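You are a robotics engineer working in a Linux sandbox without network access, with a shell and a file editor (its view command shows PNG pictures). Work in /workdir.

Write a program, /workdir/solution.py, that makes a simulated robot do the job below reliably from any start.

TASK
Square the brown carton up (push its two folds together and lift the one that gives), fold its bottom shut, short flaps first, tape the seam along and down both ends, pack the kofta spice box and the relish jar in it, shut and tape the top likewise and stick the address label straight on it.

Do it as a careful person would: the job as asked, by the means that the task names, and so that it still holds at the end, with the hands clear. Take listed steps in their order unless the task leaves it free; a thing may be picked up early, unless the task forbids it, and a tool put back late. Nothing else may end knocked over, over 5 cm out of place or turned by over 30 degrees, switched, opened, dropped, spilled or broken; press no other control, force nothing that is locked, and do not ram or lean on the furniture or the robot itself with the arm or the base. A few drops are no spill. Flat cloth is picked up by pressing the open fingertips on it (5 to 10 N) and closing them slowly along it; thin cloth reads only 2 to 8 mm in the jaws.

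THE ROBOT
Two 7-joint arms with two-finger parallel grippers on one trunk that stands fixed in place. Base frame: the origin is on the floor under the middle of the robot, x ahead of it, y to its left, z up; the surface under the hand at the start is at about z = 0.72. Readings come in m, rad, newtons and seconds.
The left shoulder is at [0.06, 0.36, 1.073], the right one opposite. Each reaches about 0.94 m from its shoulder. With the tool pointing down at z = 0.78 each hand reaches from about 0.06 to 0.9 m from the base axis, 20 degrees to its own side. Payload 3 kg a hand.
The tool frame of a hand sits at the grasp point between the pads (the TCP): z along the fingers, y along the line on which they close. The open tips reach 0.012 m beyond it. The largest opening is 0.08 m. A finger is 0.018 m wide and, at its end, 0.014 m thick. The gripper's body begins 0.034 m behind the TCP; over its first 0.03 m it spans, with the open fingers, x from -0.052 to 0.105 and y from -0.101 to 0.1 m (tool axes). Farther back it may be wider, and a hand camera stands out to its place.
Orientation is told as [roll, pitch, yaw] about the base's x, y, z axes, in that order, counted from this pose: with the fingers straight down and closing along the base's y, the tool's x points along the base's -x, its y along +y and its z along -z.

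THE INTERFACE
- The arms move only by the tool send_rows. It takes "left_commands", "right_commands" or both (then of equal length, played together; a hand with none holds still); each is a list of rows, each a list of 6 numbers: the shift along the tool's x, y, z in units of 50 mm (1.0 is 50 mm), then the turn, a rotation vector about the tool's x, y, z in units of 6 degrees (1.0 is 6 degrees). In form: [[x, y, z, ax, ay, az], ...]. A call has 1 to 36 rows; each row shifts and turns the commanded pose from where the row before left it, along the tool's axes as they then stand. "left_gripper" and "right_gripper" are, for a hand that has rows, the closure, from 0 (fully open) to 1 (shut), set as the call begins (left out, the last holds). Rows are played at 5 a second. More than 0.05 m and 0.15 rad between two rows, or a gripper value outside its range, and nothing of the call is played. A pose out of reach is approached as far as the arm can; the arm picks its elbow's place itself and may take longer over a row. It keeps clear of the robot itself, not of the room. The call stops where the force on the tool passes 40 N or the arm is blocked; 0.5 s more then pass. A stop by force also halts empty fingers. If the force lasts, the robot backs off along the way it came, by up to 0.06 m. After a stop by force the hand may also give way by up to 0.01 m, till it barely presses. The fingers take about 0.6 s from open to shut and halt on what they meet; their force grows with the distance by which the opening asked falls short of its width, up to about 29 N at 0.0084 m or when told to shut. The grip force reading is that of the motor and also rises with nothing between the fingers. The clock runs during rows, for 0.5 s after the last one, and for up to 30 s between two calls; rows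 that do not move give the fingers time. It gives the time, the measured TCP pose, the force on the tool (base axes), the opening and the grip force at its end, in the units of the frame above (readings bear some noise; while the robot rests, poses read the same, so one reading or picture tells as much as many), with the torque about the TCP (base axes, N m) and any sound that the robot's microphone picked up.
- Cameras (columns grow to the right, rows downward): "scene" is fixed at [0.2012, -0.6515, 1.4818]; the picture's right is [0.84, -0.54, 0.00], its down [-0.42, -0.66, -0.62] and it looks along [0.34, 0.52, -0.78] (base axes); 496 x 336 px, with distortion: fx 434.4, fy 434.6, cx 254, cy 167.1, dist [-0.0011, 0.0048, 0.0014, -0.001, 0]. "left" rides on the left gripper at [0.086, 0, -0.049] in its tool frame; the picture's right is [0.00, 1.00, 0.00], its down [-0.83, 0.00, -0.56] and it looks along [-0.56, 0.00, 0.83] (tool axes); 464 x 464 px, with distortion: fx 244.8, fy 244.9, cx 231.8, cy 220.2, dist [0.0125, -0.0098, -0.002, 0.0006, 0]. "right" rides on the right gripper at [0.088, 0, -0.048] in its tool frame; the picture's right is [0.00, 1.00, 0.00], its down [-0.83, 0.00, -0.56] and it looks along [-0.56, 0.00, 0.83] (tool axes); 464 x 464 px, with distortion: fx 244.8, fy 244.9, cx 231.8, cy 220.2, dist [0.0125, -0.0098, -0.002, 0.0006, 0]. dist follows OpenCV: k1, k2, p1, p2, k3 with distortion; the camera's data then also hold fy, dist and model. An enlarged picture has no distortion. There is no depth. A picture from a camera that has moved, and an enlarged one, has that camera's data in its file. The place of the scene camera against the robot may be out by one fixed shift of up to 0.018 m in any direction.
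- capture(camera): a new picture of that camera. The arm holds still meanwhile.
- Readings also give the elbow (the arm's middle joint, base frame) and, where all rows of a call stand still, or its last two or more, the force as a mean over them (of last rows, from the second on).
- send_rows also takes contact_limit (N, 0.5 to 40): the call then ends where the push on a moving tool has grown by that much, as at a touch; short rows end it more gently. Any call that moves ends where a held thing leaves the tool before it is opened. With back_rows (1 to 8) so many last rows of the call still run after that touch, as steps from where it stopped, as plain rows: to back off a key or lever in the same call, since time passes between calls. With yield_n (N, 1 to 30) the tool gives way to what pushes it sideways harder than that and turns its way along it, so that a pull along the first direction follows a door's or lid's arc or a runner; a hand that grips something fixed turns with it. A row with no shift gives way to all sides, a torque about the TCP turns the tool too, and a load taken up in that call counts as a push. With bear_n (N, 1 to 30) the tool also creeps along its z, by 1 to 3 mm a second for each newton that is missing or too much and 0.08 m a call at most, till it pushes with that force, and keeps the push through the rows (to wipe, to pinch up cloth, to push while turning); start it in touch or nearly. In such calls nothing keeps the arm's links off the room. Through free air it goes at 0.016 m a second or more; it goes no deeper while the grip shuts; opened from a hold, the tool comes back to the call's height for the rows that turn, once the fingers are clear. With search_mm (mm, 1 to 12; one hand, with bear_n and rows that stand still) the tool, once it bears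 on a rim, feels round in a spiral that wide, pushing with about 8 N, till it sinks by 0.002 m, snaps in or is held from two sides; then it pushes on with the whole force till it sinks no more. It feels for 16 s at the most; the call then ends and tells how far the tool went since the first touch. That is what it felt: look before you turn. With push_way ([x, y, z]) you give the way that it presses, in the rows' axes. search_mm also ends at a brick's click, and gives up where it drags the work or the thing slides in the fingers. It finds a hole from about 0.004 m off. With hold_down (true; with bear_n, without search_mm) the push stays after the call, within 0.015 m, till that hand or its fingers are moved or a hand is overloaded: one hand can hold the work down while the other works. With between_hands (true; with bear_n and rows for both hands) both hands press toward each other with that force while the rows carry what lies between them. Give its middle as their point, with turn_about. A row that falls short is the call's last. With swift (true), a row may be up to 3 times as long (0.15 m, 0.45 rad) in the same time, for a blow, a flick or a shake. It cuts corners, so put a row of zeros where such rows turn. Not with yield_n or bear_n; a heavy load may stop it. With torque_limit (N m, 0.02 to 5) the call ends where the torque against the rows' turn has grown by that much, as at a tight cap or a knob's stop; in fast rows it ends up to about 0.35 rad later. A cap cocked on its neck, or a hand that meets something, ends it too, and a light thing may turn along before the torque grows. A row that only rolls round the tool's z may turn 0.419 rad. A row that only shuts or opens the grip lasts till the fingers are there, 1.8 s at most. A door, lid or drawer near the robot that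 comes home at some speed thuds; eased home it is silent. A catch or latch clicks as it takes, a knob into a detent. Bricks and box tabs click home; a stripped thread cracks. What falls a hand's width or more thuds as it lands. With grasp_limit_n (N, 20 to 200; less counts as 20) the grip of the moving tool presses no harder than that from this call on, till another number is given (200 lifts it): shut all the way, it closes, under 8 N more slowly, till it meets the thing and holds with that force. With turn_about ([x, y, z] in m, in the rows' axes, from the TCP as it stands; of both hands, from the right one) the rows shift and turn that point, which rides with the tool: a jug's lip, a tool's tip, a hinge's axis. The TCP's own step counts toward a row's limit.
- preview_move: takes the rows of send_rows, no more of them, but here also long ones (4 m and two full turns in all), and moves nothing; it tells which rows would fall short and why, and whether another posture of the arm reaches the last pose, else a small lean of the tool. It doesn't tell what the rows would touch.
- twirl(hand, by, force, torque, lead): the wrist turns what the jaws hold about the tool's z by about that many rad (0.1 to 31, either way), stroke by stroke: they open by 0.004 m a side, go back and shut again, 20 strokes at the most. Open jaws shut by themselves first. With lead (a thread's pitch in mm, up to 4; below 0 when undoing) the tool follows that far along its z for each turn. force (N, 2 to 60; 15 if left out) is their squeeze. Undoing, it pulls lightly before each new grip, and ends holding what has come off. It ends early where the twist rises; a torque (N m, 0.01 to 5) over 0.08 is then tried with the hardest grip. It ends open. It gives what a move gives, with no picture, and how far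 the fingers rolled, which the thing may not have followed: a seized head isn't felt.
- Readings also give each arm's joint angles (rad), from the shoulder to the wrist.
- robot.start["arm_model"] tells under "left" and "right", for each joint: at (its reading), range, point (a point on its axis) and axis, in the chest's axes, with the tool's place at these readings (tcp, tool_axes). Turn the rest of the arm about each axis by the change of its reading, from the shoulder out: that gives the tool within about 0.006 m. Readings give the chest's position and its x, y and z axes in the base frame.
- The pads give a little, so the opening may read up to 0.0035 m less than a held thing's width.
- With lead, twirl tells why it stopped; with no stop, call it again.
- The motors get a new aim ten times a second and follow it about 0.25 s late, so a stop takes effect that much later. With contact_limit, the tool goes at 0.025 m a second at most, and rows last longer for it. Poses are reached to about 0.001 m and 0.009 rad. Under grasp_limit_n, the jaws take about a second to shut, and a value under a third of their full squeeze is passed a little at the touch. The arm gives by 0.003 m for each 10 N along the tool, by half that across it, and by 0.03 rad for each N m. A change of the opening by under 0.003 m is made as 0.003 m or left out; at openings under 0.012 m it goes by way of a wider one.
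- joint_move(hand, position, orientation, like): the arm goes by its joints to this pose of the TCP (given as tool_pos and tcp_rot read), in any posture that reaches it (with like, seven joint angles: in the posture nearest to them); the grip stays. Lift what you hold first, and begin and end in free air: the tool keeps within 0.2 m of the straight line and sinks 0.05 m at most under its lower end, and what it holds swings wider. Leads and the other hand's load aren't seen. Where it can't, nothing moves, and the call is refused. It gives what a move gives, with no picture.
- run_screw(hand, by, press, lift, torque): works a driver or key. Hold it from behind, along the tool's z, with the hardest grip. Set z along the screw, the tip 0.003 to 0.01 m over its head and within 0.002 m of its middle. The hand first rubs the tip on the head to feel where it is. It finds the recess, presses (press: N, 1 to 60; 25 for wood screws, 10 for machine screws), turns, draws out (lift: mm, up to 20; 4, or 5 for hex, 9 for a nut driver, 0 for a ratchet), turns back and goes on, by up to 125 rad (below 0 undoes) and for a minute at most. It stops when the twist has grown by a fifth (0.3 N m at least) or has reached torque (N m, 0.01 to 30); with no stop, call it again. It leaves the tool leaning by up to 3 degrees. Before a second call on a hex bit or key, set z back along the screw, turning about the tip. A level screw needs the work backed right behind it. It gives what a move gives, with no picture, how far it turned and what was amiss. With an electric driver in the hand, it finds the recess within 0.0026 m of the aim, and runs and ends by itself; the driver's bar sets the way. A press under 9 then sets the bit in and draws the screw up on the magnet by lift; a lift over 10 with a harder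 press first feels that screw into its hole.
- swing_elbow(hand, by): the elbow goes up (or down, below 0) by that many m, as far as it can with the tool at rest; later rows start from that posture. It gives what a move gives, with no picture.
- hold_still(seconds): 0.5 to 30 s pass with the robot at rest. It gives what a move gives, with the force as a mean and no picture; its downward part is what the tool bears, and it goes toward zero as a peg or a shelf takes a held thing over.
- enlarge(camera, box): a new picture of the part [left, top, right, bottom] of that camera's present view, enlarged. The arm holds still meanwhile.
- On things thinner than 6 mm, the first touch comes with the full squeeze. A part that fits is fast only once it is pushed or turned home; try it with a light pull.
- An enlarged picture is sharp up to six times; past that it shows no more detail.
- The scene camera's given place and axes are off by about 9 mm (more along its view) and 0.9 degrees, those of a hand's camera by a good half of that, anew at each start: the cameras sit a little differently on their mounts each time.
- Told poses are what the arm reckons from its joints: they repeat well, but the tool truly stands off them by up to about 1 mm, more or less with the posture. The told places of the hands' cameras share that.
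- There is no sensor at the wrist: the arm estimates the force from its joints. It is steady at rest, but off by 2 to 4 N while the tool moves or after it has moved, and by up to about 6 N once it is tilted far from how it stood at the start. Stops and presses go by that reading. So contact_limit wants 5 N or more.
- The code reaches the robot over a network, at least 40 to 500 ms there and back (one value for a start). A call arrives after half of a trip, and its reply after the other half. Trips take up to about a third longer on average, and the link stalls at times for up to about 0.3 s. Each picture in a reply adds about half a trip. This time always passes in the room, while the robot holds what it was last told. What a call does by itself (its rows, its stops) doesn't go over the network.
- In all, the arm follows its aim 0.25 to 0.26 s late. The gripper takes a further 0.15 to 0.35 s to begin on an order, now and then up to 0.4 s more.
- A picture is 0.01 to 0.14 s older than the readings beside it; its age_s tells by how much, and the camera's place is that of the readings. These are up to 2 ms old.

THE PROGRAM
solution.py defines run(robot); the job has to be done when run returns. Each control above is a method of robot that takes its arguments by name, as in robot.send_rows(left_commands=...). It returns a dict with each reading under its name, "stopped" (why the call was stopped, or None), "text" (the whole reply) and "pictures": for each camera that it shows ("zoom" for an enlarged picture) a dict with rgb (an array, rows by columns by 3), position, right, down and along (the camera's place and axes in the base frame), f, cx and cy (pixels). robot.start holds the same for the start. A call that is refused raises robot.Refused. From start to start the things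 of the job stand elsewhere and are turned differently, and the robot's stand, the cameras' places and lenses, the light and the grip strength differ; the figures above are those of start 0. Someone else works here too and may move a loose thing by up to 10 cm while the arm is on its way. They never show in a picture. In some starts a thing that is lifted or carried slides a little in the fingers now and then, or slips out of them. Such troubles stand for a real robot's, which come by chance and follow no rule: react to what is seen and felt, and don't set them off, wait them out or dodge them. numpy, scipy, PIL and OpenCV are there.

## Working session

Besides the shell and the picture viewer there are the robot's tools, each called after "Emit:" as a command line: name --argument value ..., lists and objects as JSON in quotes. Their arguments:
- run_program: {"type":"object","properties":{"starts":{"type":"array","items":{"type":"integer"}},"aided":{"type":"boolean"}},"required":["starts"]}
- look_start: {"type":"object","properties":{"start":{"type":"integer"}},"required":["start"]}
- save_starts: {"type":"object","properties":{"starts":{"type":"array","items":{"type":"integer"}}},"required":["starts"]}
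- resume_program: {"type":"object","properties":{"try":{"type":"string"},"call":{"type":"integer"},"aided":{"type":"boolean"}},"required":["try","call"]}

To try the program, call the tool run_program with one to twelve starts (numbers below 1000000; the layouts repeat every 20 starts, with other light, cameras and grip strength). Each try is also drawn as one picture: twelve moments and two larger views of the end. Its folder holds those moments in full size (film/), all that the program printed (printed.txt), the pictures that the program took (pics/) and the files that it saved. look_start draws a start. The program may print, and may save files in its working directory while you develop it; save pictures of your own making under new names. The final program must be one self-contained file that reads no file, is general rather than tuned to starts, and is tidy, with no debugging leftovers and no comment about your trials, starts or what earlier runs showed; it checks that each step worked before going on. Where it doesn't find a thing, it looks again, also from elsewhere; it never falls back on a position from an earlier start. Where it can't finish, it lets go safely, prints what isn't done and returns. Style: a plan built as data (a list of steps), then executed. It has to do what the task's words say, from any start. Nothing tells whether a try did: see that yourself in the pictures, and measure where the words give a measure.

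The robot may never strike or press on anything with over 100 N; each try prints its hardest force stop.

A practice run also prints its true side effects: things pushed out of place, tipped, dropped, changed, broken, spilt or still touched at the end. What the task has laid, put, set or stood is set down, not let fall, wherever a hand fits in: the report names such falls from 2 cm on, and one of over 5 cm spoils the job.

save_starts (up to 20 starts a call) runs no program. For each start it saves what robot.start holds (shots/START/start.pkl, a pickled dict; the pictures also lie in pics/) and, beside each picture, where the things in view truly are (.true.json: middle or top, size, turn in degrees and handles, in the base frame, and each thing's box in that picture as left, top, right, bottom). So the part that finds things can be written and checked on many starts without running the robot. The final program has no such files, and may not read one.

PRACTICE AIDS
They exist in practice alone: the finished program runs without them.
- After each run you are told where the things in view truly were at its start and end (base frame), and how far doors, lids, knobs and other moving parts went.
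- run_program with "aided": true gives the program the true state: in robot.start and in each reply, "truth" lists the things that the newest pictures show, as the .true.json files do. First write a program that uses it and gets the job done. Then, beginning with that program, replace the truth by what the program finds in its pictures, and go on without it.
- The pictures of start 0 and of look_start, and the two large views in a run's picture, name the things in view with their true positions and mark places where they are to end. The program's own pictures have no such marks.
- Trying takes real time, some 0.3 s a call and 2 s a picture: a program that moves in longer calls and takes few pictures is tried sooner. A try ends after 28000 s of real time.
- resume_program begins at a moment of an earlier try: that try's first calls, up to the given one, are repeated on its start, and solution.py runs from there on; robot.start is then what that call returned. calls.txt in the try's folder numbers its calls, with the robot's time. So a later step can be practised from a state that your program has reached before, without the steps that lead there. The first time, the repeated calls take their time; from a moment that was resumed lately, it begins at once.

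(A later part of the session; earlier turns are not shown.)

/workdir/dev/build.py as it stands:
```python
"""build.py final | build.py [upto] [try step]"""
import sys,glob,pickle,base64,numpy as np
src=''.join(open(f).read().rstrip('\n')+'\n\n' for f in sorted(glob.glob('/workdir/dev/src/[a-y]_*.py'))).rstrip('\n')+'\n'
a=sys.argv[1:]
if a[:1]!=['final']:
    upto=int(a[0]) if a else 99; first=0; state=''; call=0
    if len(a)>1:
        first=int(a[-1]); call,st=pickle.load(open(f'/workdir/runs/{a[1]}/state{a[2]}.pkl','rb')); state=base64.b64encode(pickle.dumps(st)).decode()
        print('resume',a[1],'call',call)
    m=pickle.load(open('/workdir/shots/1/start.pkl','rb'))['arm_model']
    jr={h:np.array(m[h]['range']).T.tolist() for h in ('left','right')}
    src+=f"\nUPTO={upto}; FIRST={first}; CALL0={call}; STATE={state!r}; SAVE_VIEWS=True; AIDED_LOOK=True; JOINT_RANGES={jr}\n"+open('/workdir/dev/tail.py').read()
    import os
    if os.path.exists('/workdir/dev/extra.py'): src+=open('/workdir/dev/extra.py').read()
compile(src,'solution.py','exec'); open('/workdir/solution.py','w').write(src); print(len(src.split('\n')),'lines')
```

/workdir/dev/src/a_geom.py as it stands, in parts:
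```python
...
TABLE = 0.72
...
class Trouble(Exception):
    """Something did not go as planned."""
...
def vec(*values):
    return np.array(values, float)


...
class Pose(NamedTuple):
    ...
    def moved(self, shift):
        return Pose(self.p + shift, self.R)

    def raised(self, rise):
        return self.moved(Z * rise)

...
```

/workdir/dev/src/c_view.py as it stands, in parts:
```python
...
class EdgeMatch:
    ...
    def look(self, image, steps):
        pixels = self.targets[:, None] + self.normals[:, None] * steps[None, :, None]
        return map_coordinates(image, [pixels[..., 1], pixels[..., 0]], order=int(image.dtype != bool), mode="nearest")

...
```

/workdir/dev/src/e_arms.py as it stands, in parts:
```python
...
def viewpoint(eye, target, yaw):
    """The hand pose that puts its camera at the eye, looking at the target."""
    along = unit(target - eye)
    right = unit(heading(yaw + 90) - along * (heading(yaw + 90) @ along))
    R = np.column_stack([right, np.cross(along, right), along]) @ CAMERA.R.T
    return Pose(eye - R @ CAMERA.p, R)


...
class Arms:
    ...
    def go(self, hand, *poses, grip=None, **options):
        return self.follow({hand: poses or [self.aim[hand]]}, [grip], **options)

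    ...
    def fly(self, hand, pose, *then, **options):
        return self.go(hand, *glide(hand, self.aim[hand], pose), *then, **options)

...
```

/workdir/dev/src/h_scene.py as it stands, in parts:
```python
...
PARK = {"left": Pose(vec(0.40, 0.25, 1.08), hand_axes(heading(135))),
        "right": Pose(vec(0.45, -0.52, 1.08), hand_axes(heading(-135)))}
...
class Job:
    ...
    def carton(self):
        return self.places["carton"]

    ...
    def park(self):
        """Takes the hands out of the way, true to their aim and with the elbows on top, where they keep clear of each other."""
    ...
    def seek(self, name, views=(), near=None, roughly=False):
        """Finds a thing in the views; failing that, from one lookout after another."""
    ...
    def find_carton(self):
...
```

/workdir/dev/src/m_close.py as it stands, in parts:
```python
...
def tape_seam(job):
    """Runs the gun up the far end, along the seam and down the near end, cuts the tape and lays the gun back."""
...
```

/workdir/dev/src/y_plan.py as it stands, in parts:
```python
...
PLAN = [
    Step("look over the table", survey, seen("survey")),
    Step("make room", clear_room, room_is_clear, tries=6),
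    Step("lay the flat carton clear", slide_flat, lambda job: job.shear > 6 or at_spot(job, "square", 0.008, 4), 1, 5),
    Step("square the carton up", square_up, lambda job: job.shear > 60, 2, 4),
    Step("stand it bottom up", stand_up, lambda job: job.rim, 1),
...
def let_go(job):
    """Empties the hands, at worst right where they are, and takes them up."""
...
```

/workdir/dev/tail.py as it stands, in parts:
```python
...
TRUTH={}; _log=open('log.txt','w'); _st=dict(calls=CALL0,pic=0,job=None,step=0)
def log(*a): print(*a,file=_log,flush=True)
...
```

View /tmp/m.png

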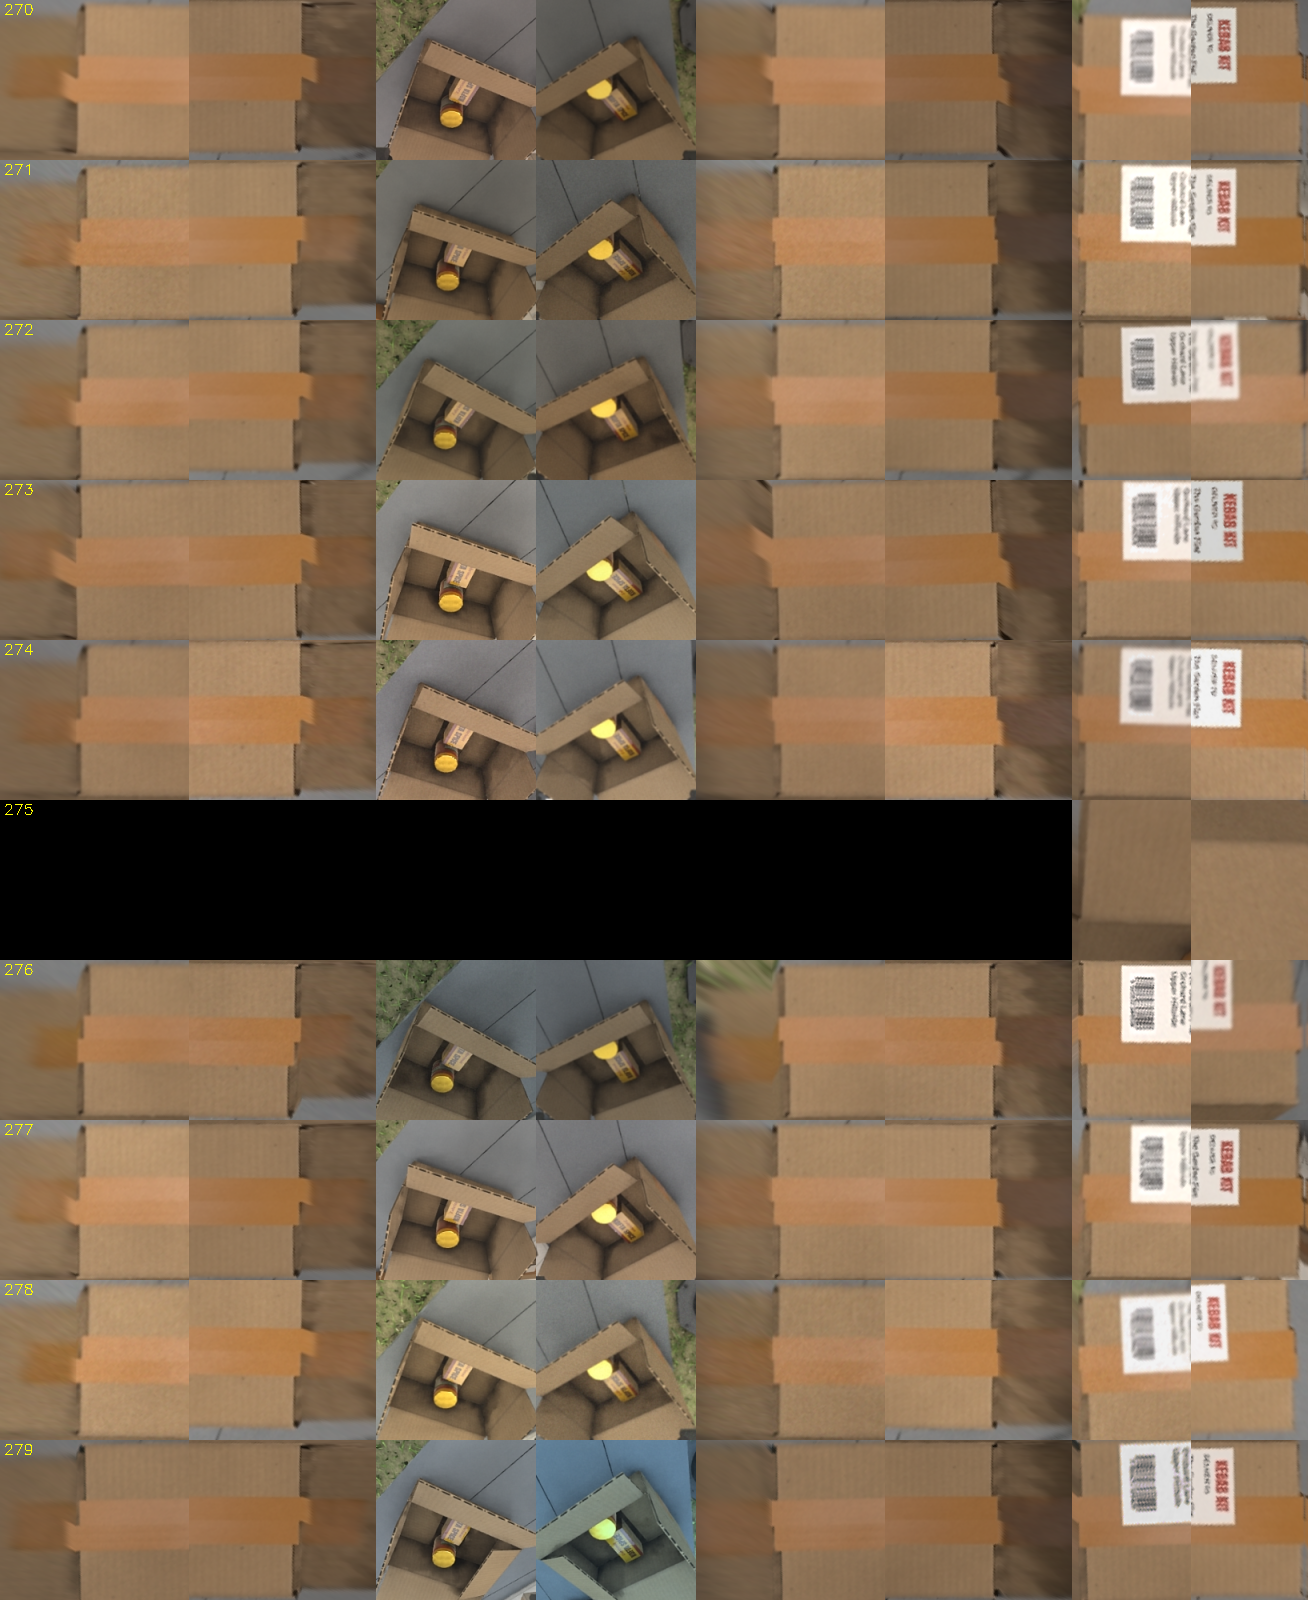

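```bash
cd /workdir/dev; sed -n 1,75p src/a_geom*; grep -n "def has_slid" -B22 -A8 src/*.py | cut -d- -f3- | head -50; sed -n 1,28p src/e_arms*
```

```text
"""Erect a flat carton, tape its bottom, pack it, tape its top and label it, with two arms.

The hand cameras find everything; the job is the list PLAN at the end of this file.
Lengths are in metres, angles in degrees, all in the base frame.
"""
from collections import Counter
from contextlib import suppress
from functools import lru_cache, partial
from itertools import product
from typing import Callable, NamedTuple

import cv2
import numpy as np
from scipy.ndimage import gaussian_filter1d, map_coordinates
from scipy.optimize import least_squares
from scipy.spatial.transform import Rotation

# ---------------------------------------------------------------- dimensions

TABLE = 0.72
LENGTH, WIDTH, HEIGHT, FLAP, CARD = 0.22, 0.15, 0.101, 0.076, 0.0035   # carton, inside
SIDE, END = WIDTH / 2 + CARD, LENGTH / 2 + CARD          # outer faces, from the middle
SIDE_HINGE, END_HINGE = SIDE - CARD / 2, END - CARD / 2
FLUTE_PITCH = 0.017
SHORT_DROP = 0.004                                       # short flaps hinge lower than long ones
RIM_INVERTED = TABLE + FLAP + HEIGHT                     # upper hinges when it stands on its flaps
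RIM_UPRIGHT = TABLE + HEIGHT + 0.0015
LID = RIM_UPRIGHT + CARD / 2
FLOOR = 0.0045                                           # the long flaps, between the short ones
JAR_RADIUS, JAR_HEIGHT = 0.026, 0.064
BOX_SIZE = np.array([0.085, 0.045, 0.040])
THICKNESS = {"jar": 2 * JAR_RADIUS, "box": BOX_SIZE[1], "gun": 0.0225, "carton": CARD}     # between the jaws
OPENING = {"jar": 0.072, "box": 0.063, "gun": 0.056, "carton": 0.032}
LABEL_LENGTH, LABEL_WIDTH, LABEL_Z = 0.114, 0.076, TABLE + 0.075
LABEL_ACROSS = 0.034                                     # its place on the lid, as on the leaflet
TIP = 0.012                                              # fingertips beyond the TCP
SHOULDER = {"left": np.array([0.06, 0.36, 1.073]), "right": np.array([0.06, -0.36, 1.073])}
HANDS = ("left", "right")


class Trouble(Exception):
    """Something did not go as planned."""


TROUBLES = (Trouble, ValueError, IndexError)             # the last two come of a picture with nothing to measure in it


def require(condition, complaint):
    if not condition:
        raise Trouble(complaint)


# ---------------------------------------------------------------- geometry

X, Y, Z = np.eye(3)
FINGERS_DOWN = np.diag([-1.0, 1.0, -1.0])


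def vec(*values):
    return np.array(values, float)


def unit(v):
    return v / np.linalg.norm(v)


def sin(angle):
    return np.sin(np.radians(angle))


def cos(angle):
    return np.cos(np.radians(angle))


def turn(axis, angle):
def tape_shows(views, carton, rim):
    """Whether tape, which has another hue than the card, lies all along the seam and down both ends."""
    def contrast(view, line):
        tape, card = ([np.nanmean(view.sample(hue, np.array([line + carton.across * a for a in offsets])), 0)
                       for hue in (view.redness, view.yellowness)] for offsets in ((-0.01, 0.01), (-0.05, 0.05)))
        return np.hypot(*np.nan_to_num(np.subtract(tape, card)))

    seam = np.linspace(carton.at(-0.1, 0, rim), carton.at(0.1, 0, rim), 40)
    ends = [np.linspace(carton.at(end * END, 0, rim - 0.008), carton.at(end * END, 0, rim - 0.035), 10) for end in (1, -1)]
    stretches = [np.max([contrast(view, seam) for view in views], 0), *map(contrast, views, ends)]
    return all((stretch > 0.04).mean() > 0.85 for stretch in stretches)


def handle_in(view):
    """The width of the gun's handle, the row where it ends and how plainly, in a picture from the hand that holds it."""
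    red = (view.redness > 0.22) & (view.yellowness < 0.45 * view.redness)
    _, parts = cv2.connectedComponents(solid(red))
    column = int(view.middle[0])
    fall = -gaussian_filter1d(view.level[340:-4, column - 12:column + 12].mean(1), 1.2, order=1, mode="nearest")
    return vec(((parts == parts[100, column]) & red)[20:60].sum(1).mean(), 340 + fall.argmax(), fall.max())


src/d_things.py:231:def has_slid(before, after):
    """Whether the handle lies otherwise in the fingers; its end may be out of view."""
    width, row, _ = np.abs(after - before)
    return width > 45 or (row > 7 and max(before[2], after[2]) > 0.027)


def interior(views, carton):
    """The inside of the upright carton, as each view shows it."""
    points = placed(Chart((-0.1, 0.1), (-0.07, 0.07), 0.002).grid, carton) + Z * (TABLE + 0.045)

# ---------------------------------------------------------------- the arms

CAMERA = Pose(vec(0.087, 0, -0.0485), turn(Y, -34.26) @ turn(Z, 90))      # in tool axes


def viewpoint(eye, target, yaw):
    """The hand pose that puts its camera at the eye, looking at the target."""
    along = unit(target - eye)
    right = unit(heading(yaw + 90) - along * (heading(yaw + 90) @ along))
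    R = np.column_stack([right, np.cross(along, right), along]) @ CAMERA.R.T
    return Pose(eye - R @ CAMERA.p, R)


def twist_and_lean(hand, pose):
    """A pose's yaw, counted within the wrist's range, and the lean that comes on top of it."""
    axis = np.cross(-Z, pose.R[:, 2])
    lean = axis * np.arctan2(np.linalg.norm(axis), -pose.R[2, 2]) / max(np.linalg.norm(axis), 1e-9)
    middle = yaw_of(pose.p - SHOULDER[hand]) + (45 if hand == "right" else -45)
    yaw = middle + wrap(yaw_of(-Rotation.from_rotvec(-lean).apply(pose.R[:, 0])) - middle)
    return yaw, turn(Z, -yaw) @ lean


def within_reach(hand, pose):
    arm = pose.wrist - SHOULDER[hand]
    return pose.moved(-unit(arm) * max(0, np.linalg.norm(arm) - 0.775))
```

```bash
cd /workdir/dev; grep -n "^GUN\|^ROLL\|^HUB\|^LEAFLET" src/*.py; cat > x_drop.txt <<'EOF'
_slid0=has_slid
def has_slid(*a):
    job=_st['job']; _st['n']=_st.get('n',0)+1
    rng=np.random.default_rng(int(abs(job.mounts['right'][0])*1e7)+SEED); u,h=rng.random(),rng.uniform(0,.08)
    if _st['n']==1:
        arms=job.arms; pose=arms.aim['right'].raised(-h)
        if u>.8: pose=arms.aim['right'].moved((job.carton.across+job.carton.along)*.16*rng.uniform(.2,.8))
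        arms.go('right',pose,step=.035,rest=1)
        arms.go('right',grip=.66,rest=8); job.held=None
        arms.robot.capture(camera='scene'); log('DROPPED',u,h,TRUTH.get('red tape gun'))
        raise Trouble('dropped')
    return _slid0(*a)
EOF
cat > x_data.txt <<'EOF'
def take_stock(job):
    let_go(job)
    job.park(); job.find_carton()
    for name in {"jar","box"}-set(job.shapes): job.seek(name)
def _data(job):
    if 'gun' in job.shapes: return tape_seam(job)
    for x,y in ((0.6,-0.1),(0.58,-0.3),(0.55,-0.52),(0.36,-0.52),(0.36,-0.3)):
        job.arms.fly('right',viewpoint(vec(x,y,1.17),vec(x+.12,y,TABLE),0),rest=1); job.look('right')
    log('GUN',TRUTH.get('red tape gun')); job.arms.fly('right',PARK['right'])
    raise KeyError('end')
PLAN[9]=PLAN[9]._replace(action=_data); FULL=list(PLAN)
EOF
(echo "SEED=0"; cat x_drop.txt x_data.txt) > extra.py; python build.py 10
```

```text
src/d_things.py:7:GUN_ROLLER = vec(0.1412, -0.0502, 0)             # gun axes: handle to nose, towards the blade, up when it lies
src/d_things.py:8:GUN_ROLL = vec(0.036, 0.009, 0)
src/d_things.py:9:GUN_HANDLE = ((-0.153, -0.019), (-0.0282, -0.0062), (-0.015, 0.015))
src/d_things.py:10:GUN_Z, ROLLER_RADIUS, HUB_RADIUS, ROLL_HALF = TABLE + 0.029, 0.0123, 0.037, 0.025
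src/d_things.py:11:LEAFLET_WIDTH, LEAFLET_HEIGHT, LEAFLET_LEAN = 0.42, 0.32, 35
src/d_things.py:134:GUN = Outline(gun_faces, lambda v: (v.rgb[..., 0] - 2 * v.rgb[..., 1] + 0.8 * v.rgb[..., 2], v.red, ~v.red))
src/f_poses.py:6:GUN_ASIDE = (0.0, 0.02, 0.04, 0.06, 0.08)                     # how far the gun may give way while the carton is turned over
src/f_poses.py:7:GUN_GRIP = Pose(vec(-0.032, -0.0172, -0.003), FINGERS_DOWN)   # the hand, in the gun's axes
2202 lines
```

Emit:
run_program --starts '[320,321,322,323,324,326,328,330,333,335,336,339]' --aided true

```text
start 320: the program ran to its end; ended at 353 s after 182 calls; force stops 0; side effects: none; picture: runs/135_start320/film.png
truly, at the start (base frame, m): brown carton middle [0.537, -0.161, 0.722], turned -117.0 degrees; kofta spice box middle [0.514, 0.195, 0.74], turned -170.0 degrees; brown carton inside top [0.497, -0.141, 0.798], turned -117.0 degrees; relish jar middle [0.473, 0.052, 0.752], turned 155.0 degrees; address label middle [0.633, 0.122, 0.795], turned -118.0 degrees; brown carton back top flap middle [0.548, -0.335, 0.731], turned to 0.0 degrees (shut 90.0, open 0.0); brown carton right top flap middle [0.528, -0.365, 0.724], turned to -0.0 degrees (shut 90.0, open 0.0); brown carton back wall middle [0.469, -0.295, 0.731], turned to 178.0 degrees (shut 90.0, open 0.0); brown carton right wall middle [0.452, -0.326, 0.724], turned to 2.0 degrees (shut 90.0, open 0.0); label feeder middle [0.656, 0.11, 0.757], turned -118.0 degrees; brown carton front top flap middle [0.616, -0.202, 0.722], turned to 0.0 degrees (shut 90.0, open 0.0); brown carton left top flap middle [0.628, -0.169, 0.728], turned to 0.0 degrees (shut 90.0, open 0.0); leaflet middle [0.855, -0.246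, 0.853], turned -101.0 degrees; brown carton back bottom flap middle [0.389, -0.254, 0.731], turned to 0.0 degrees (shut 90.0, open 0.0); brown carton left wall middle [0.553, -0.13, 0.728], turned to 2.0 degrees (shut 90.0, open 0.0); brown carton right bottom flap middle [0.377, -0.287, 0.724], turned to -0.0 degrees (shut 90.0, open 0.0)
truly, at the end (base frame, m): brown carton middle [0.499, -0.118, 0.846], turned -159.0 degrees; kofta spice box middle [0.514, 0.195, 0.74], turned -170.0 degrees; relish jar middle [0.43, 0.33, 0.752], turned 155.0 degrees; address label middle [0.633, 0.122, 0.795], turned -118.0 degrees; brown carton front bottom flap middle [0.509, -0.146, 0.921], turned to 51.8 degrees (shut 90.0, open 0.0); brown carton right bottom flap middle [0.454, -0.219, 0.894], turned to 88.7 degrees (shut 90.0, open 0.0); brown carton back bottom flap middle [0.536, -0.236, 0.92], turned to 52.4 degrees (shut 90.0, open 0.0); brown carton left bottom flap middle [0.591, -0.164, 0.894], turned to 88.7 degrees (shut 90.0, open 0.0); brown carton right wall middle [0.418, -0.231, 0.846], turned to 87.5 degrees (shut 90.0, open 0.0); brown carton back wall middle [0.547, -0.264, 0.846], turned to 92.5 degrees (shut 90.0, open 0.0); brown carton left wall middle [0.628, -0.152, 0.846], turned to 87.5 degrees (shut 90.0, open 0.0); brown carton front top flap middle [0.499, -0.119, 0.758], turned to 1.6 degrees (shut 90.0, open 0.0); brown carton right top flap middle [0.418, -0.23, 0.762], turned to -0.0 degrees (shut 90.0, open 0.0); brown carton back top flap middle [0.547, -0.264, 0.758], turned to 0.5 degrees (shut 90.0, open 0.0); red tape gun middle [0.659, -0.284, 0.769], turned -101.0 degrees; brown carton left top flap middle [0.627, -0.153, 0.762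], turned to 1.3 degrees (shut 90.0, open 0.0)
truly, parts that move: brown carton back top flap turns from 90 (shut) to 0 (open) degrees: 0 at the start, 0 to 4.6 on the way, 0.5 at the end; brown carton right top flap turns from 90 (shut) to 0 (open) degrees: -0 at the start, -0 to -0 on the way, -0 at the end; brown carton back wall turns from 90 (shut) to 0 (open) degrees: 178 at the start, 45 to 178 on the way, 92.5 at the end; brown carton right wall turns from 90 (shut) to 0 (open) degrees: 2 at the start, 2 to 135 on the way, 87.5 at the end; brown carton front top flap turns from 90 (shut) to 0 (open) degrees: 0 at the start, -1.3 to 2.5 on the way, 1.6 at the end; brown carton left top flap turns from 90 (shut) to 0 (open) degrees: 0 at the start, 0 to 1.3 on the way, 1.3 at the end; brown carton back bottom flap turns from 90 (shut) to 0 (open) degrees: 0 at the start, -10 to 90 on the way, 52.4 at the end; brown carton left wall turns from 90 (shut) to 0 (open) degrees: 2 at the start, 2 to 135 on the way, 87.5 at the end
Trouble on trying to tape the bottom: dropped
CRASH KeyError('end')

start 321: the program ran to its end; ended at 368 s after 184 calls; force stops 0; side effects: none; picture: runs/135_start321/film.png
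truly, at the start (base frame, m): brown carton middle [0.55, -0.175, 0.722], turned -90.0 degrees; kofta spice box middle [0.508, 0.16, 0.74], turned 68.0 degrees; brown carton inside top [0.505, -0.175, 0.798], turned -90.0 degrees; relish jar middle [0.414, 0.169, 0.752], turned 52.0 degrees; address label middle [0.645, 0.08, 0.795], turned -90.0 degrees; brown carton back bottom flap middle [0.461, -0.325, 0.731], turned to 0.0 degrees (shut 90.0, open 0.0); brown carton back wall middle [0.55, -0.325, 0.731], turned to 178.0 degrees (shut 90.0, open 0.0); brown carton front bottom flap middle [0.461, -0.175, 0.722], turned to 0.0 degrees (shut 90.0, open 0.0); brown carton left bottom flap middle [0.465, -0.14, 0.728], turned to 0.0 degrees (shut 90.0, open 0.0); brown carton back top flap middle [0.639, -0.325, 0.731], turned to 0.0 degrees (shut 90.0, open 0.0); label feeder middle [0.671, 0.08, 0.757], turned -90.0 degrees; brown carton left wall middle [0.55, -0.14, 0.728], turned to 2.0 degrees (shut 90.0, open 0.0); brown carton front top flap middle [0.639, -0.175, 0.722], turned to 0.0 degrees (shut 90.0, open 0.0); brown carton left top flap middle [0.635, -0.14, 0.728], turned to 0.0 degrees (shut 90.0, open 0.0); red tape gun middle [0.514, -0.606, 0.749], turned 10.0 degrees
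truly, at the end (base frame, m): brown carton middle [0.498, -0.119, 0.846], turned -160.0 degrees; kofta spice box middle [0.55, 0.179, 0.74], turned 180.0 degrees; brown carton inside top [0.525, -0.191, 0.891], turned -160.0 degrees; relish jar middle [0.431, 0.298, 0.752], turned 52.0 degrees; address label middle [0.645, 0.08, 0.795], turned -90.0 degrees; brown carton front bottom flap middle [0.509, -0.147, 0.921], turned to 51.8 degrees (shut 90.0, open 0.0); brown carton right bottom flap middle [0.453, -0.219, 0.894], turned to 88.7 degrees (shut 90.0, open 0.0); brown carton back bottom flap middle [0.535, -0.237, 0.92], turned to 52.3 degrees (shut 90.0, open 0.0); brown carton left bottom flap middle [0.591, -0.165, 0.894], turned to 88.7 degrees (shut 90.0, open 0.0); brown carton right wall middle [0.417, -0.231, 0.846], turned to 87.6 degrees (shut 90.0, open 0.0); brown carton back wall middle [0.546, -0.265, 0.846], turned to 92.4 degrees (shut 90.0, open 0.0); brown carton front top flap middle [0.499, -0.12, 0.758], turned to 1.3 degrees (shut 90.0, open 0.0); brown carton right top flap middle [0.417, -0.231, 0.762], turned to -0.0 degrees (shut 90.0, open 0.0); red tape gun middle [0.656, -0.323, 0.769], turned -163.0 degrees; brown carton back top flap middle [0.546, -0.265, 0.758], turned to 0.2 degrees (shut 90.0, open 0.0)
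truly, parts that move: brown carton back bottom flap turns from 90 (shut) to 0 (open) degrees: 0 at the start, -19.7 to 89.5 on the way, 52.3 at the end; brown carton back wall turns from 90 (shut) to 0 (open) degrees: 178 at the start, 45 to 178 on the way, 92.4 at the end; brown carton front bottom flap turns from 90 (shut) to 0 (open) degrees: 0 at the start, -2.4 to 90 on the way, 51.8 at the end; brown carton left bottom flap turns from 90 (shut) to 0 (open) degrees: 0 at the start, 0 to 114.4 on the way, 88.7 at the end; brown carton back top flap turns from 90 (shut) to 0 (open) degrees: 0 at the start, -0.2 to 3.4 on the way, 0.2 at the end; brown carton left wall turns from 90 (shut) to 0 (open) degrees: 2 at the start, 2 to 135 on the way, 87.6 at the end; brown carton front top flap turns from 90 (shut) to 0 (open) degrees: 0 at the start, -0.4 to 5 on the way, 1.3 at the end; brown carton left top flap turns from 90 (shut) to 0 (open) degrees: 0 at the start, 0 to 0 on the way, 0 at the end
Trouble on trying to tape the bottom: dropped
CRASH KeyError('end')

start 322: the program ran to its end; ended at 166 s after 100 calls; force stops 0; side effects: none; picture: runs/135_start322/film.png
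truly, at the start (base frame, m): brown carton middle [0.513, -0.157, 0.722], turned -107.0 degrees; kofta spice box middle [0.416, 0.185, 0.74], turned -137.0 degrees; brown carton inside top [0.47, -0.145, 0.798], turned -107.0 degrees; relish jar middle [0.461, 0.05, 0.752], turned -33.0 degrees; address label middle [0.609, 0.102, 0.795], turned -112.0 degrees; label feeder middle [0.634, 0.093, 0.757], turned -112.0 degrees; brown carton back top flap middle [0.555, -0.326, 0.731], turned to 0.0 degrees (shut 90.0, open 0.0); brown carton right top flap middle [0.542, -0.359, 0.724], turned to -0.0 degrees (shut 90.0, open 0.0); brown carton back wall middle [0.47, -0.301, 0.731], turned to 178.0 degrees (shut 90.0, open 0.0); brown carton right wall middle [0.46, -0.335, 0.724], turned to 2.0 degrees (shut 90.0, open 0.0); red tape gun middle [0.529, -0.511, 0.749], turned 12.0 degrees; brown carton front top flap middle [0.598, -0.183, 0.722], turned to 0.0 degrees (shut 90.0, open 0.0); brown carton back bottom flap middle [0.385, -0.276, 0.731], turned to 0.0 degrees (shut 90.0, open 0.0); brown carton right bottom flap middle [0.379, -0.311, 0.724], turned to -0.0 degrees (shut 90.0, open 0.0); brown carton left top flap middle [0.604, -0.148, 0.728], turned to 0.0 degrees (shut 90.0, open 0.0); brown carton left wall middle [0.523, -0.124, 0.728], turned to 2.0 degrees (shut 90.0, open 0.0)
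truly, at the end (base frame, m): brown carton middle [0.431, -0.132, 0.722], turned -100.0 degrees; kofta spice box middle [0.416, 0.185, 0.74], turned -137.0 degrees; brown carton inside top [0.387, -0.125, 0.798], turned -100.0 degrees; relish jar middle [0.55, 0.269, 0.752], turned -93.0 degrees; address label middle [0.609, 0.102, 0.795], turned -112.0 degrees; brown carton back wall middle [0.406, -0.28, 0.731], turned to 178.0 degrees (shut 90.0, open 0.0); brown carton back bottom flap middle [0.319, -0.265, 0.731], turned to 0.0 degrees (shut 90.0, open 0.0); brown carton front bottom flap middle [0.344, -0.118, 0.722], turned to 0.1 degrees (shut 90.0, open 0.0); brown carton right wall middle [0.401, -0.315, 0.724], turned to 2.0 degrees (shut 90.0, open 0.0); brown carton right bottom flap middle [0.317, -0.301, 0.724], turned to -0.0 degrees (shut 90.0, open 0.0); brown carton left wall middle [0.437, -0.098, 0.728], turned to 2.0 degrees (shut 90.0, open 0.0); brown carton left bottom flap middle [0.353, -0.084, 0.728], turned to 0.0 degrees (shut 90.0, open 0.0); brown carton back top flap middle [0.494, -0.295, 0.731], turned to 0.0 degrees (shut 90.0, open 0.0); brown carton front top flap middle [0.519, -0.147, 0.722], turned to 0.1 degrees (shut 90.0, open 0.0); brown carton right top flap middle [0.484, -0.329, 0.724], turned to -0.0 degrees (shut 90.0, open 0.0); brown carton left top flap middle [0.521, -0.112, 0.728], turned to 0.0 degrees (shut 90.0, open 0.0)
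truly, parts that move: brown carton back top flap turns from 90 (shut) to 0 (open) degrees: 0 at the start, 0 to 0 on the way, 0 at the end; brown carton right top flap turns from 90 (shut) to 0 (open) degrees: -0 at the start, -0 to -0 on the way, -0 at the end; brown carton back wall turns from 90 (shut) to 0 (open) degrees: 178 at the start, 178 to 178 on the way, 178 at the end; brown carton right wall turns from 90 (shut) to 0 (open) degrees: 2 at the start, 2 to 2 on the way, 2 at the end; brown carton front top flap turns from 90 (shut) to 0 (open) degrees: 0 at the start, 0 to 0.1 on the way, 0.1 at the end; brown carton back bottom flap turns from 90 (shut) to 0 (open) degrees: 0 at the start, 0 to 0 on the way, 0 at the end; brown carton right bottom flap turns from 90 (shut) to 0 (open) degrees: -0 at the start, -0 to -0 on the way, -0 at the end; brown carton left top flap turns from 90 (shut) to 0 (open) degrees: 0 at the start, 0 to 0 on the way, 0 at the end
Stopped, as it doesn't work. Not done: lay the flat carton clear; square the carton up; stand it bottom up; tr

start 323: the program ran to its end; ended at 405 s after 181 calls; force stops 0; side effects: none; picture: runs/135_start323/film.png
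truly, at the start (base frame, m): brown carton middle [0.559, -0.137, 0.722], turned -120.0 degrees; kofta spice box middle [0.331, 0.099, 0.74], turned -86.0 degrees; brown carton inside top [0.521, -0.114, 0.798], turned -120.0 degrees; relish jar middle [0.464, 0.093, 0.752], turned 173.0 degrees; address label middle [0.595, 0.13, 0.795], turned -90.0 degrees; brown carton back wall middle [0.484, -0.266, 0.731], turned to 178.0 degrees (shut 90.0, open 0.0); brown carton right wall middle [0.466, -0.297, 0.724], turned to 2.0 degrees (shut 90.0, open 0.0); brown carton back top flap middle [0.56, -0.311, 0.731], turned to 0.0 degrees (shut 90.0, open 0.0); brown carton back bottom flap middle [0.407, -0.221, 0.731], turned to 0.0 degrees (shut 90.0, open 0.0); brown carton right top flap middle [0.539, -0.339, 0.724], turned to -0.0 degrees (shut 90.0, open 0.0); brown carton right bottom flap middle [0.393, -0.254, 0.724], turned to -0.0 degrees (shut 90.0, open 0.0); label feeder middle [0.621, 0.13, 0.757], turned -90.0 degrees; brown carton front top flap middle [0.636, -0.182, 0.722], turned to 0.0 degrees (shut 90.0, open 0.0); brown carton left wall middle [0.577, -0.107, 0.728], turned to 2.0 degrees (shut 90.0, open 0.0); brown carton front bottom flap middle [0.483, -0.092, 0.722], turned to 0.0 degrees (shut 90.0, open 0.0); brown carton left top flap middle [0.65, -0.149, 0.728], turned to 0.0 degrees (shut 90.0, open 0.0)
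truly, at the end (base frame, m): brown carton middle [0.474, -0.087, 0.846], turned -154.0 degrees; kofta spice box middle [0.369, 0.27, 0.74], turned 0.0 degrees; relish jar middle [0.491, 0.18, 0.752], turned 174.0 degrees; address label middle [0.595, 0.13, 0.795], turned -90.0 degrees; brown carton front bottom flap middle [0.487, -0.114, 0.921], turned to 51.5 degrees (shut 90.0, open 0.0); brown carton right bottom flap middle [0.439, -0.191, 0.894], turned to 88.7 degrees (shut 90.0, open 0.0); brown carton back bottom flap middle [0.523, -0.2, 0.92], turned to 52.5 degrees (shut 90.0, open 0.0); brown carton left bottom flap middle [0.571, -0.124, 0.894], turned to 88.7 degrees (shut 90.0, open 0.0); brown carton right wall middle [0.405, -0.207, 0.846], turned to 87.6 degrees (shut 90.0, open 0.0); brown carton back wall middle [0.536, -0.228, 0.846], turned to 92.4 degrees (shut 90.0, open 0.0); brown carton front top flap middle [0.475, -0.088, 0.758], turned to 2.0 degrees (shut 90.0, open 0.0); brown carton right top flap middle [0.404, -0.206, 0.762], turned to -0.0 degrees (shut 90.0, open 0.0); red tape gun middle [0.623, -0.237, 0.774], turned -149.0 degrees; brown carton back top flap middle [0.536, -0.228, 0.758], turned to 0.2 degrees (shut 90.0, open 0.0)
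truly, parts that move: brown carton back wall turns from 90 (shut) to 0 (open) degrees: 178 at the start, 45 to 178 on the way, 92.4 at the end; brown carton right wall turns from 90 (shut) to 0 (open) degrees: 2 at the start, 2 to 135 on the way, 87.6 at the end; brown carton back top flap turns from 90 (shut) to 0 (open) degrees: 0 at the start, 0 to 3.4 on the way, 0.2 at the end; brown carton back bottom flap turns from 90 (shut) to 0 (open) degrees: 0 at the start, -19 to 90.2 on the way, 52.5 at the end; brown carton right top flap turns from 90 (shut) to 0 (open) degrees: -0 at the start, -0 to -0 on the way, -0 at the end; brown carton right bottom flap turns from 90 (shut) to 0 (open) degrees: -0 at the start, -0 to 114.2 on the way, 88.7 at the end; brown carton front top flap turns from 90 (shut) to 0 (open) degrees: 0 at the start, -0.8 to 2.5 on the way, 2 at the end; brown carton left wall turns from 90 (shut) to 0 (open) degrees: 2 at the start, 2 to 135 on the way, 87.6 at the end
Trouble on trying to tape the bottom: dropped
CRASH KeyError('end')

start 324: the program ran to its end; ended at 432 s after 191 calls; force stops 0; side effects: none; picture: runs/135_start324/film.png
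truly, at the start (base frame, m): brown carton middle [0.493, -0.256, 0.722], turned -70.0 degrees; kofta spice box middle [0.499, 0.092, 0.74], turned 28.0 degrees; brown carton inside top [0.451, -0.271, 0.798], turned -70.0 degrees; relish jar middle [0.503, -0.029, 0.752], turned -13.0 degrees; address label middle [0.654, 0.002, 0.795], turned -65.0 degrees; label feeder middle [0.678, 0.013, 0.757], turned -65.0 degrees; brown carton back bottom flap middle [0.46, -0.427, 0.731], turned to 0.0 degrees (shut 90.0, open 0.0); brown carton back wall middle [0.544, -0.397, 0.731], turned to 178.0 degrees (shut 90.0, open 0.0); brown carton right bottom flap middle [0.475, -0.459, 0.724], turned to -0.0 degrees (shut 90.0, open 0.0); brown carton front bottom flap middle [0.41, -0.286, 0.722], turned to 0.0 degrees (shut 90.0, open 0.0); brown carton left bottom flap middle [0.402, -0.251, 0.728], turned to 0.0 degrees (shut 90.0, open 0.0); brown carton left wall middle [0.482, -0.223, 0.728], turned to 2.0 degrees (shut 90.0, open 0.0); brown carton back top flap middle [0.627, -0.367, 0.731], turned to 0.0 degrees (shut 90.0, open 0.0); brown carton left top flap middle [0.562, -0.194, 0.728], turned to 0.0 degrees (shut 90.0, open 0.0); red tape gun middle [0.518, -0.606, 0.749], turned 13.0 degrees; brown carton front top flap middle [0.577, -0.226, 0.722], turned to 0.0 degrees (shut 90.0, open 0.0)
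truly, at the end (base frame, m): brown carton middle [0.407, -0.052, 0.846], turned -147.0 degrees; kofta spice box middle [0.488, 0.12, 0.74], turned 180.0 degrees; relish jar middle [0.641, 0.179, 0.752], turned -73.0 degrees; address label middle [0.654, 0.002, 0.795], turned -65.0 degrees; brown carton front bottom flap middle [0.424, -0.078, 0.921], turned to 52.0 degrees (shut 90.0, open 0.0); brown carton back bottom flap middle [0.469, -0.159, 0.921], turned to 52.2 degrees (shut 90.0, open 0.0); brown carton right bottom flap middle [0.385, -0.16, 0.894], turned to 88.7 degrees (shut 90.0, open 0.0); brown carton left bottom flap middle [0.508, -0.077, 0.894], turned to 88.7 degrees (shut 90.0, open 0.0); brown carton right wall middle [0.352, -0.179, 0.846], turned to 87.5 degrees (shut 90.0, open 0.0); brown carton back wall middle [0.485, -0.185, 0.846], turned to 92.5 degrees (shut 90.0, open 0.0); brown carton left wall middle [0.54, -0.058, 0.846], turned to 87.5 degrees (shut 90.0, open 0.0); brown carton front top flap middle [0.408, -0.053, 0.758], turned to 1.5 degrees (shut 90.0, open 0.0); brown carton right top flap middle [0.352, -0.179, 0.762], turned to -0.0 degrees (shut 90.0, open 0.0); brown carton left top flap middle [0.54, -0.058, 0.762], turned to 0.0 degrees (shut 90.0, open 0.0); brown carton back top flap middle [0.486, -0.185, 0.758], turned to -0.2 degrees (shut 90.0, open 0.0); red tape gun middle [0.594, -0.173, 0.749], turned -140.0 degrees
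truly, parts that move: brown carton back bottom flap turns from 90 (shut) to 0 (open) degrees: 0 at the start, -12.9 to 90.1 on the way, 52.2 at the end; brown carton back wall turns from 90 (shut) to 0 (open) degrees: 178 at the start, 45 to 178 on the way, 92.5 at the end; brown carton right bottom flap turns from 90 (shut) to 0 (open) degrees: -0 at the start, -0 to 115.4 on the way, 88.7 at the end; brown carton front bottom flap turns from 90 (shut) to 0 (open) degrees: 0 at the start, -2.3 to 90 on the way, 52 at the end; brown carton left bottom flap turns from 90 (shut) to 0 (open) degrees: 0 at the start, 0 to 113 on the way, 88.7 at the end; brown carton left wall turns from 90 (shut) to 0 (open) degrees: 2 at the start, 2 to 135 on the way, 87.5 at the end; brown carton back top flap turns from 90 (shut) to 0 (open) degrees: 0 at the start, -0.5 to 4.1 on the way, -0.2 at the end; brown carton left top flap turns from 90 (shut) to 0 (open) degrees: 0 at the start, 0 to 0 on the way, 0 at the end
Trouble on trying to tape the bottom: dropped
CRASH KeyError('end')

start 326: the program ran to its end; ended at 382 s after 166 calls; force stops 0; side effects: none; picture: runs/135_start326/film.png
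truly, at the start (base frame, m): brown carton middle [0.6, -0.125, 0.722], turned -90.0 degrees; kofta spice box middle [0.475, 0.192, 0.74], turned 3.0 degrees; brown carton inside top [0.555, -0.125, 0.798], turned -90.0 degrees; relish jar middle [0.496, 0.027, 0.752], turned 95.0 degrees; address label middle [0.695, 0.13, 0.795], turned -90.0 degrees; label feeder middle [0.721, 0.13, 0.757], turned -90.0 degrees; brown carton back wall middle [0.6, -0.275, 0.731], turned to 178.0 degrees (shut 90.0, open 0.0); brown carton back bottom flap middle [0.511, -0.275, 0.731], turned to 0.0 degrees (shut 90.0, open 0.0); brown carton right wall middle [0.6, -0.31, 0.724], turned to 2.0 degrees (shut 90.0, open 0.0); brown carton back top flap middle [0.689, -0.275, 0.731], turned to 0.0 degrees (shut 90.0, open 0.0); brown carton left wall middle [0.6, -0.09, 0.728], turned to 2.0 degrees (shut 90.0, open 0.0); brown carton front bottom flap middle [0.511, -0.125, 0.722], turned to 0.0 degrees (shut 90.0, open 0.0); brown carton right bottom flap middle [0.515, -0.31, 0.724], turned to -0.0 degrees (shut 90.0, open 0.0); brown carton left bottom flap middle [0.515, -0.09, 0.728], turned to 0.0 degrees (shut 90.0, open 0.0); brown carton front top flap middle [0.689, -0.125, 0.722], turned to 0.0 degrees (shut 90.0, open 0.0); brown carton left top flap middle [0.685, -0.09, 0.728], turned to 0.0 degrees (shut 90.0, open 0.0)
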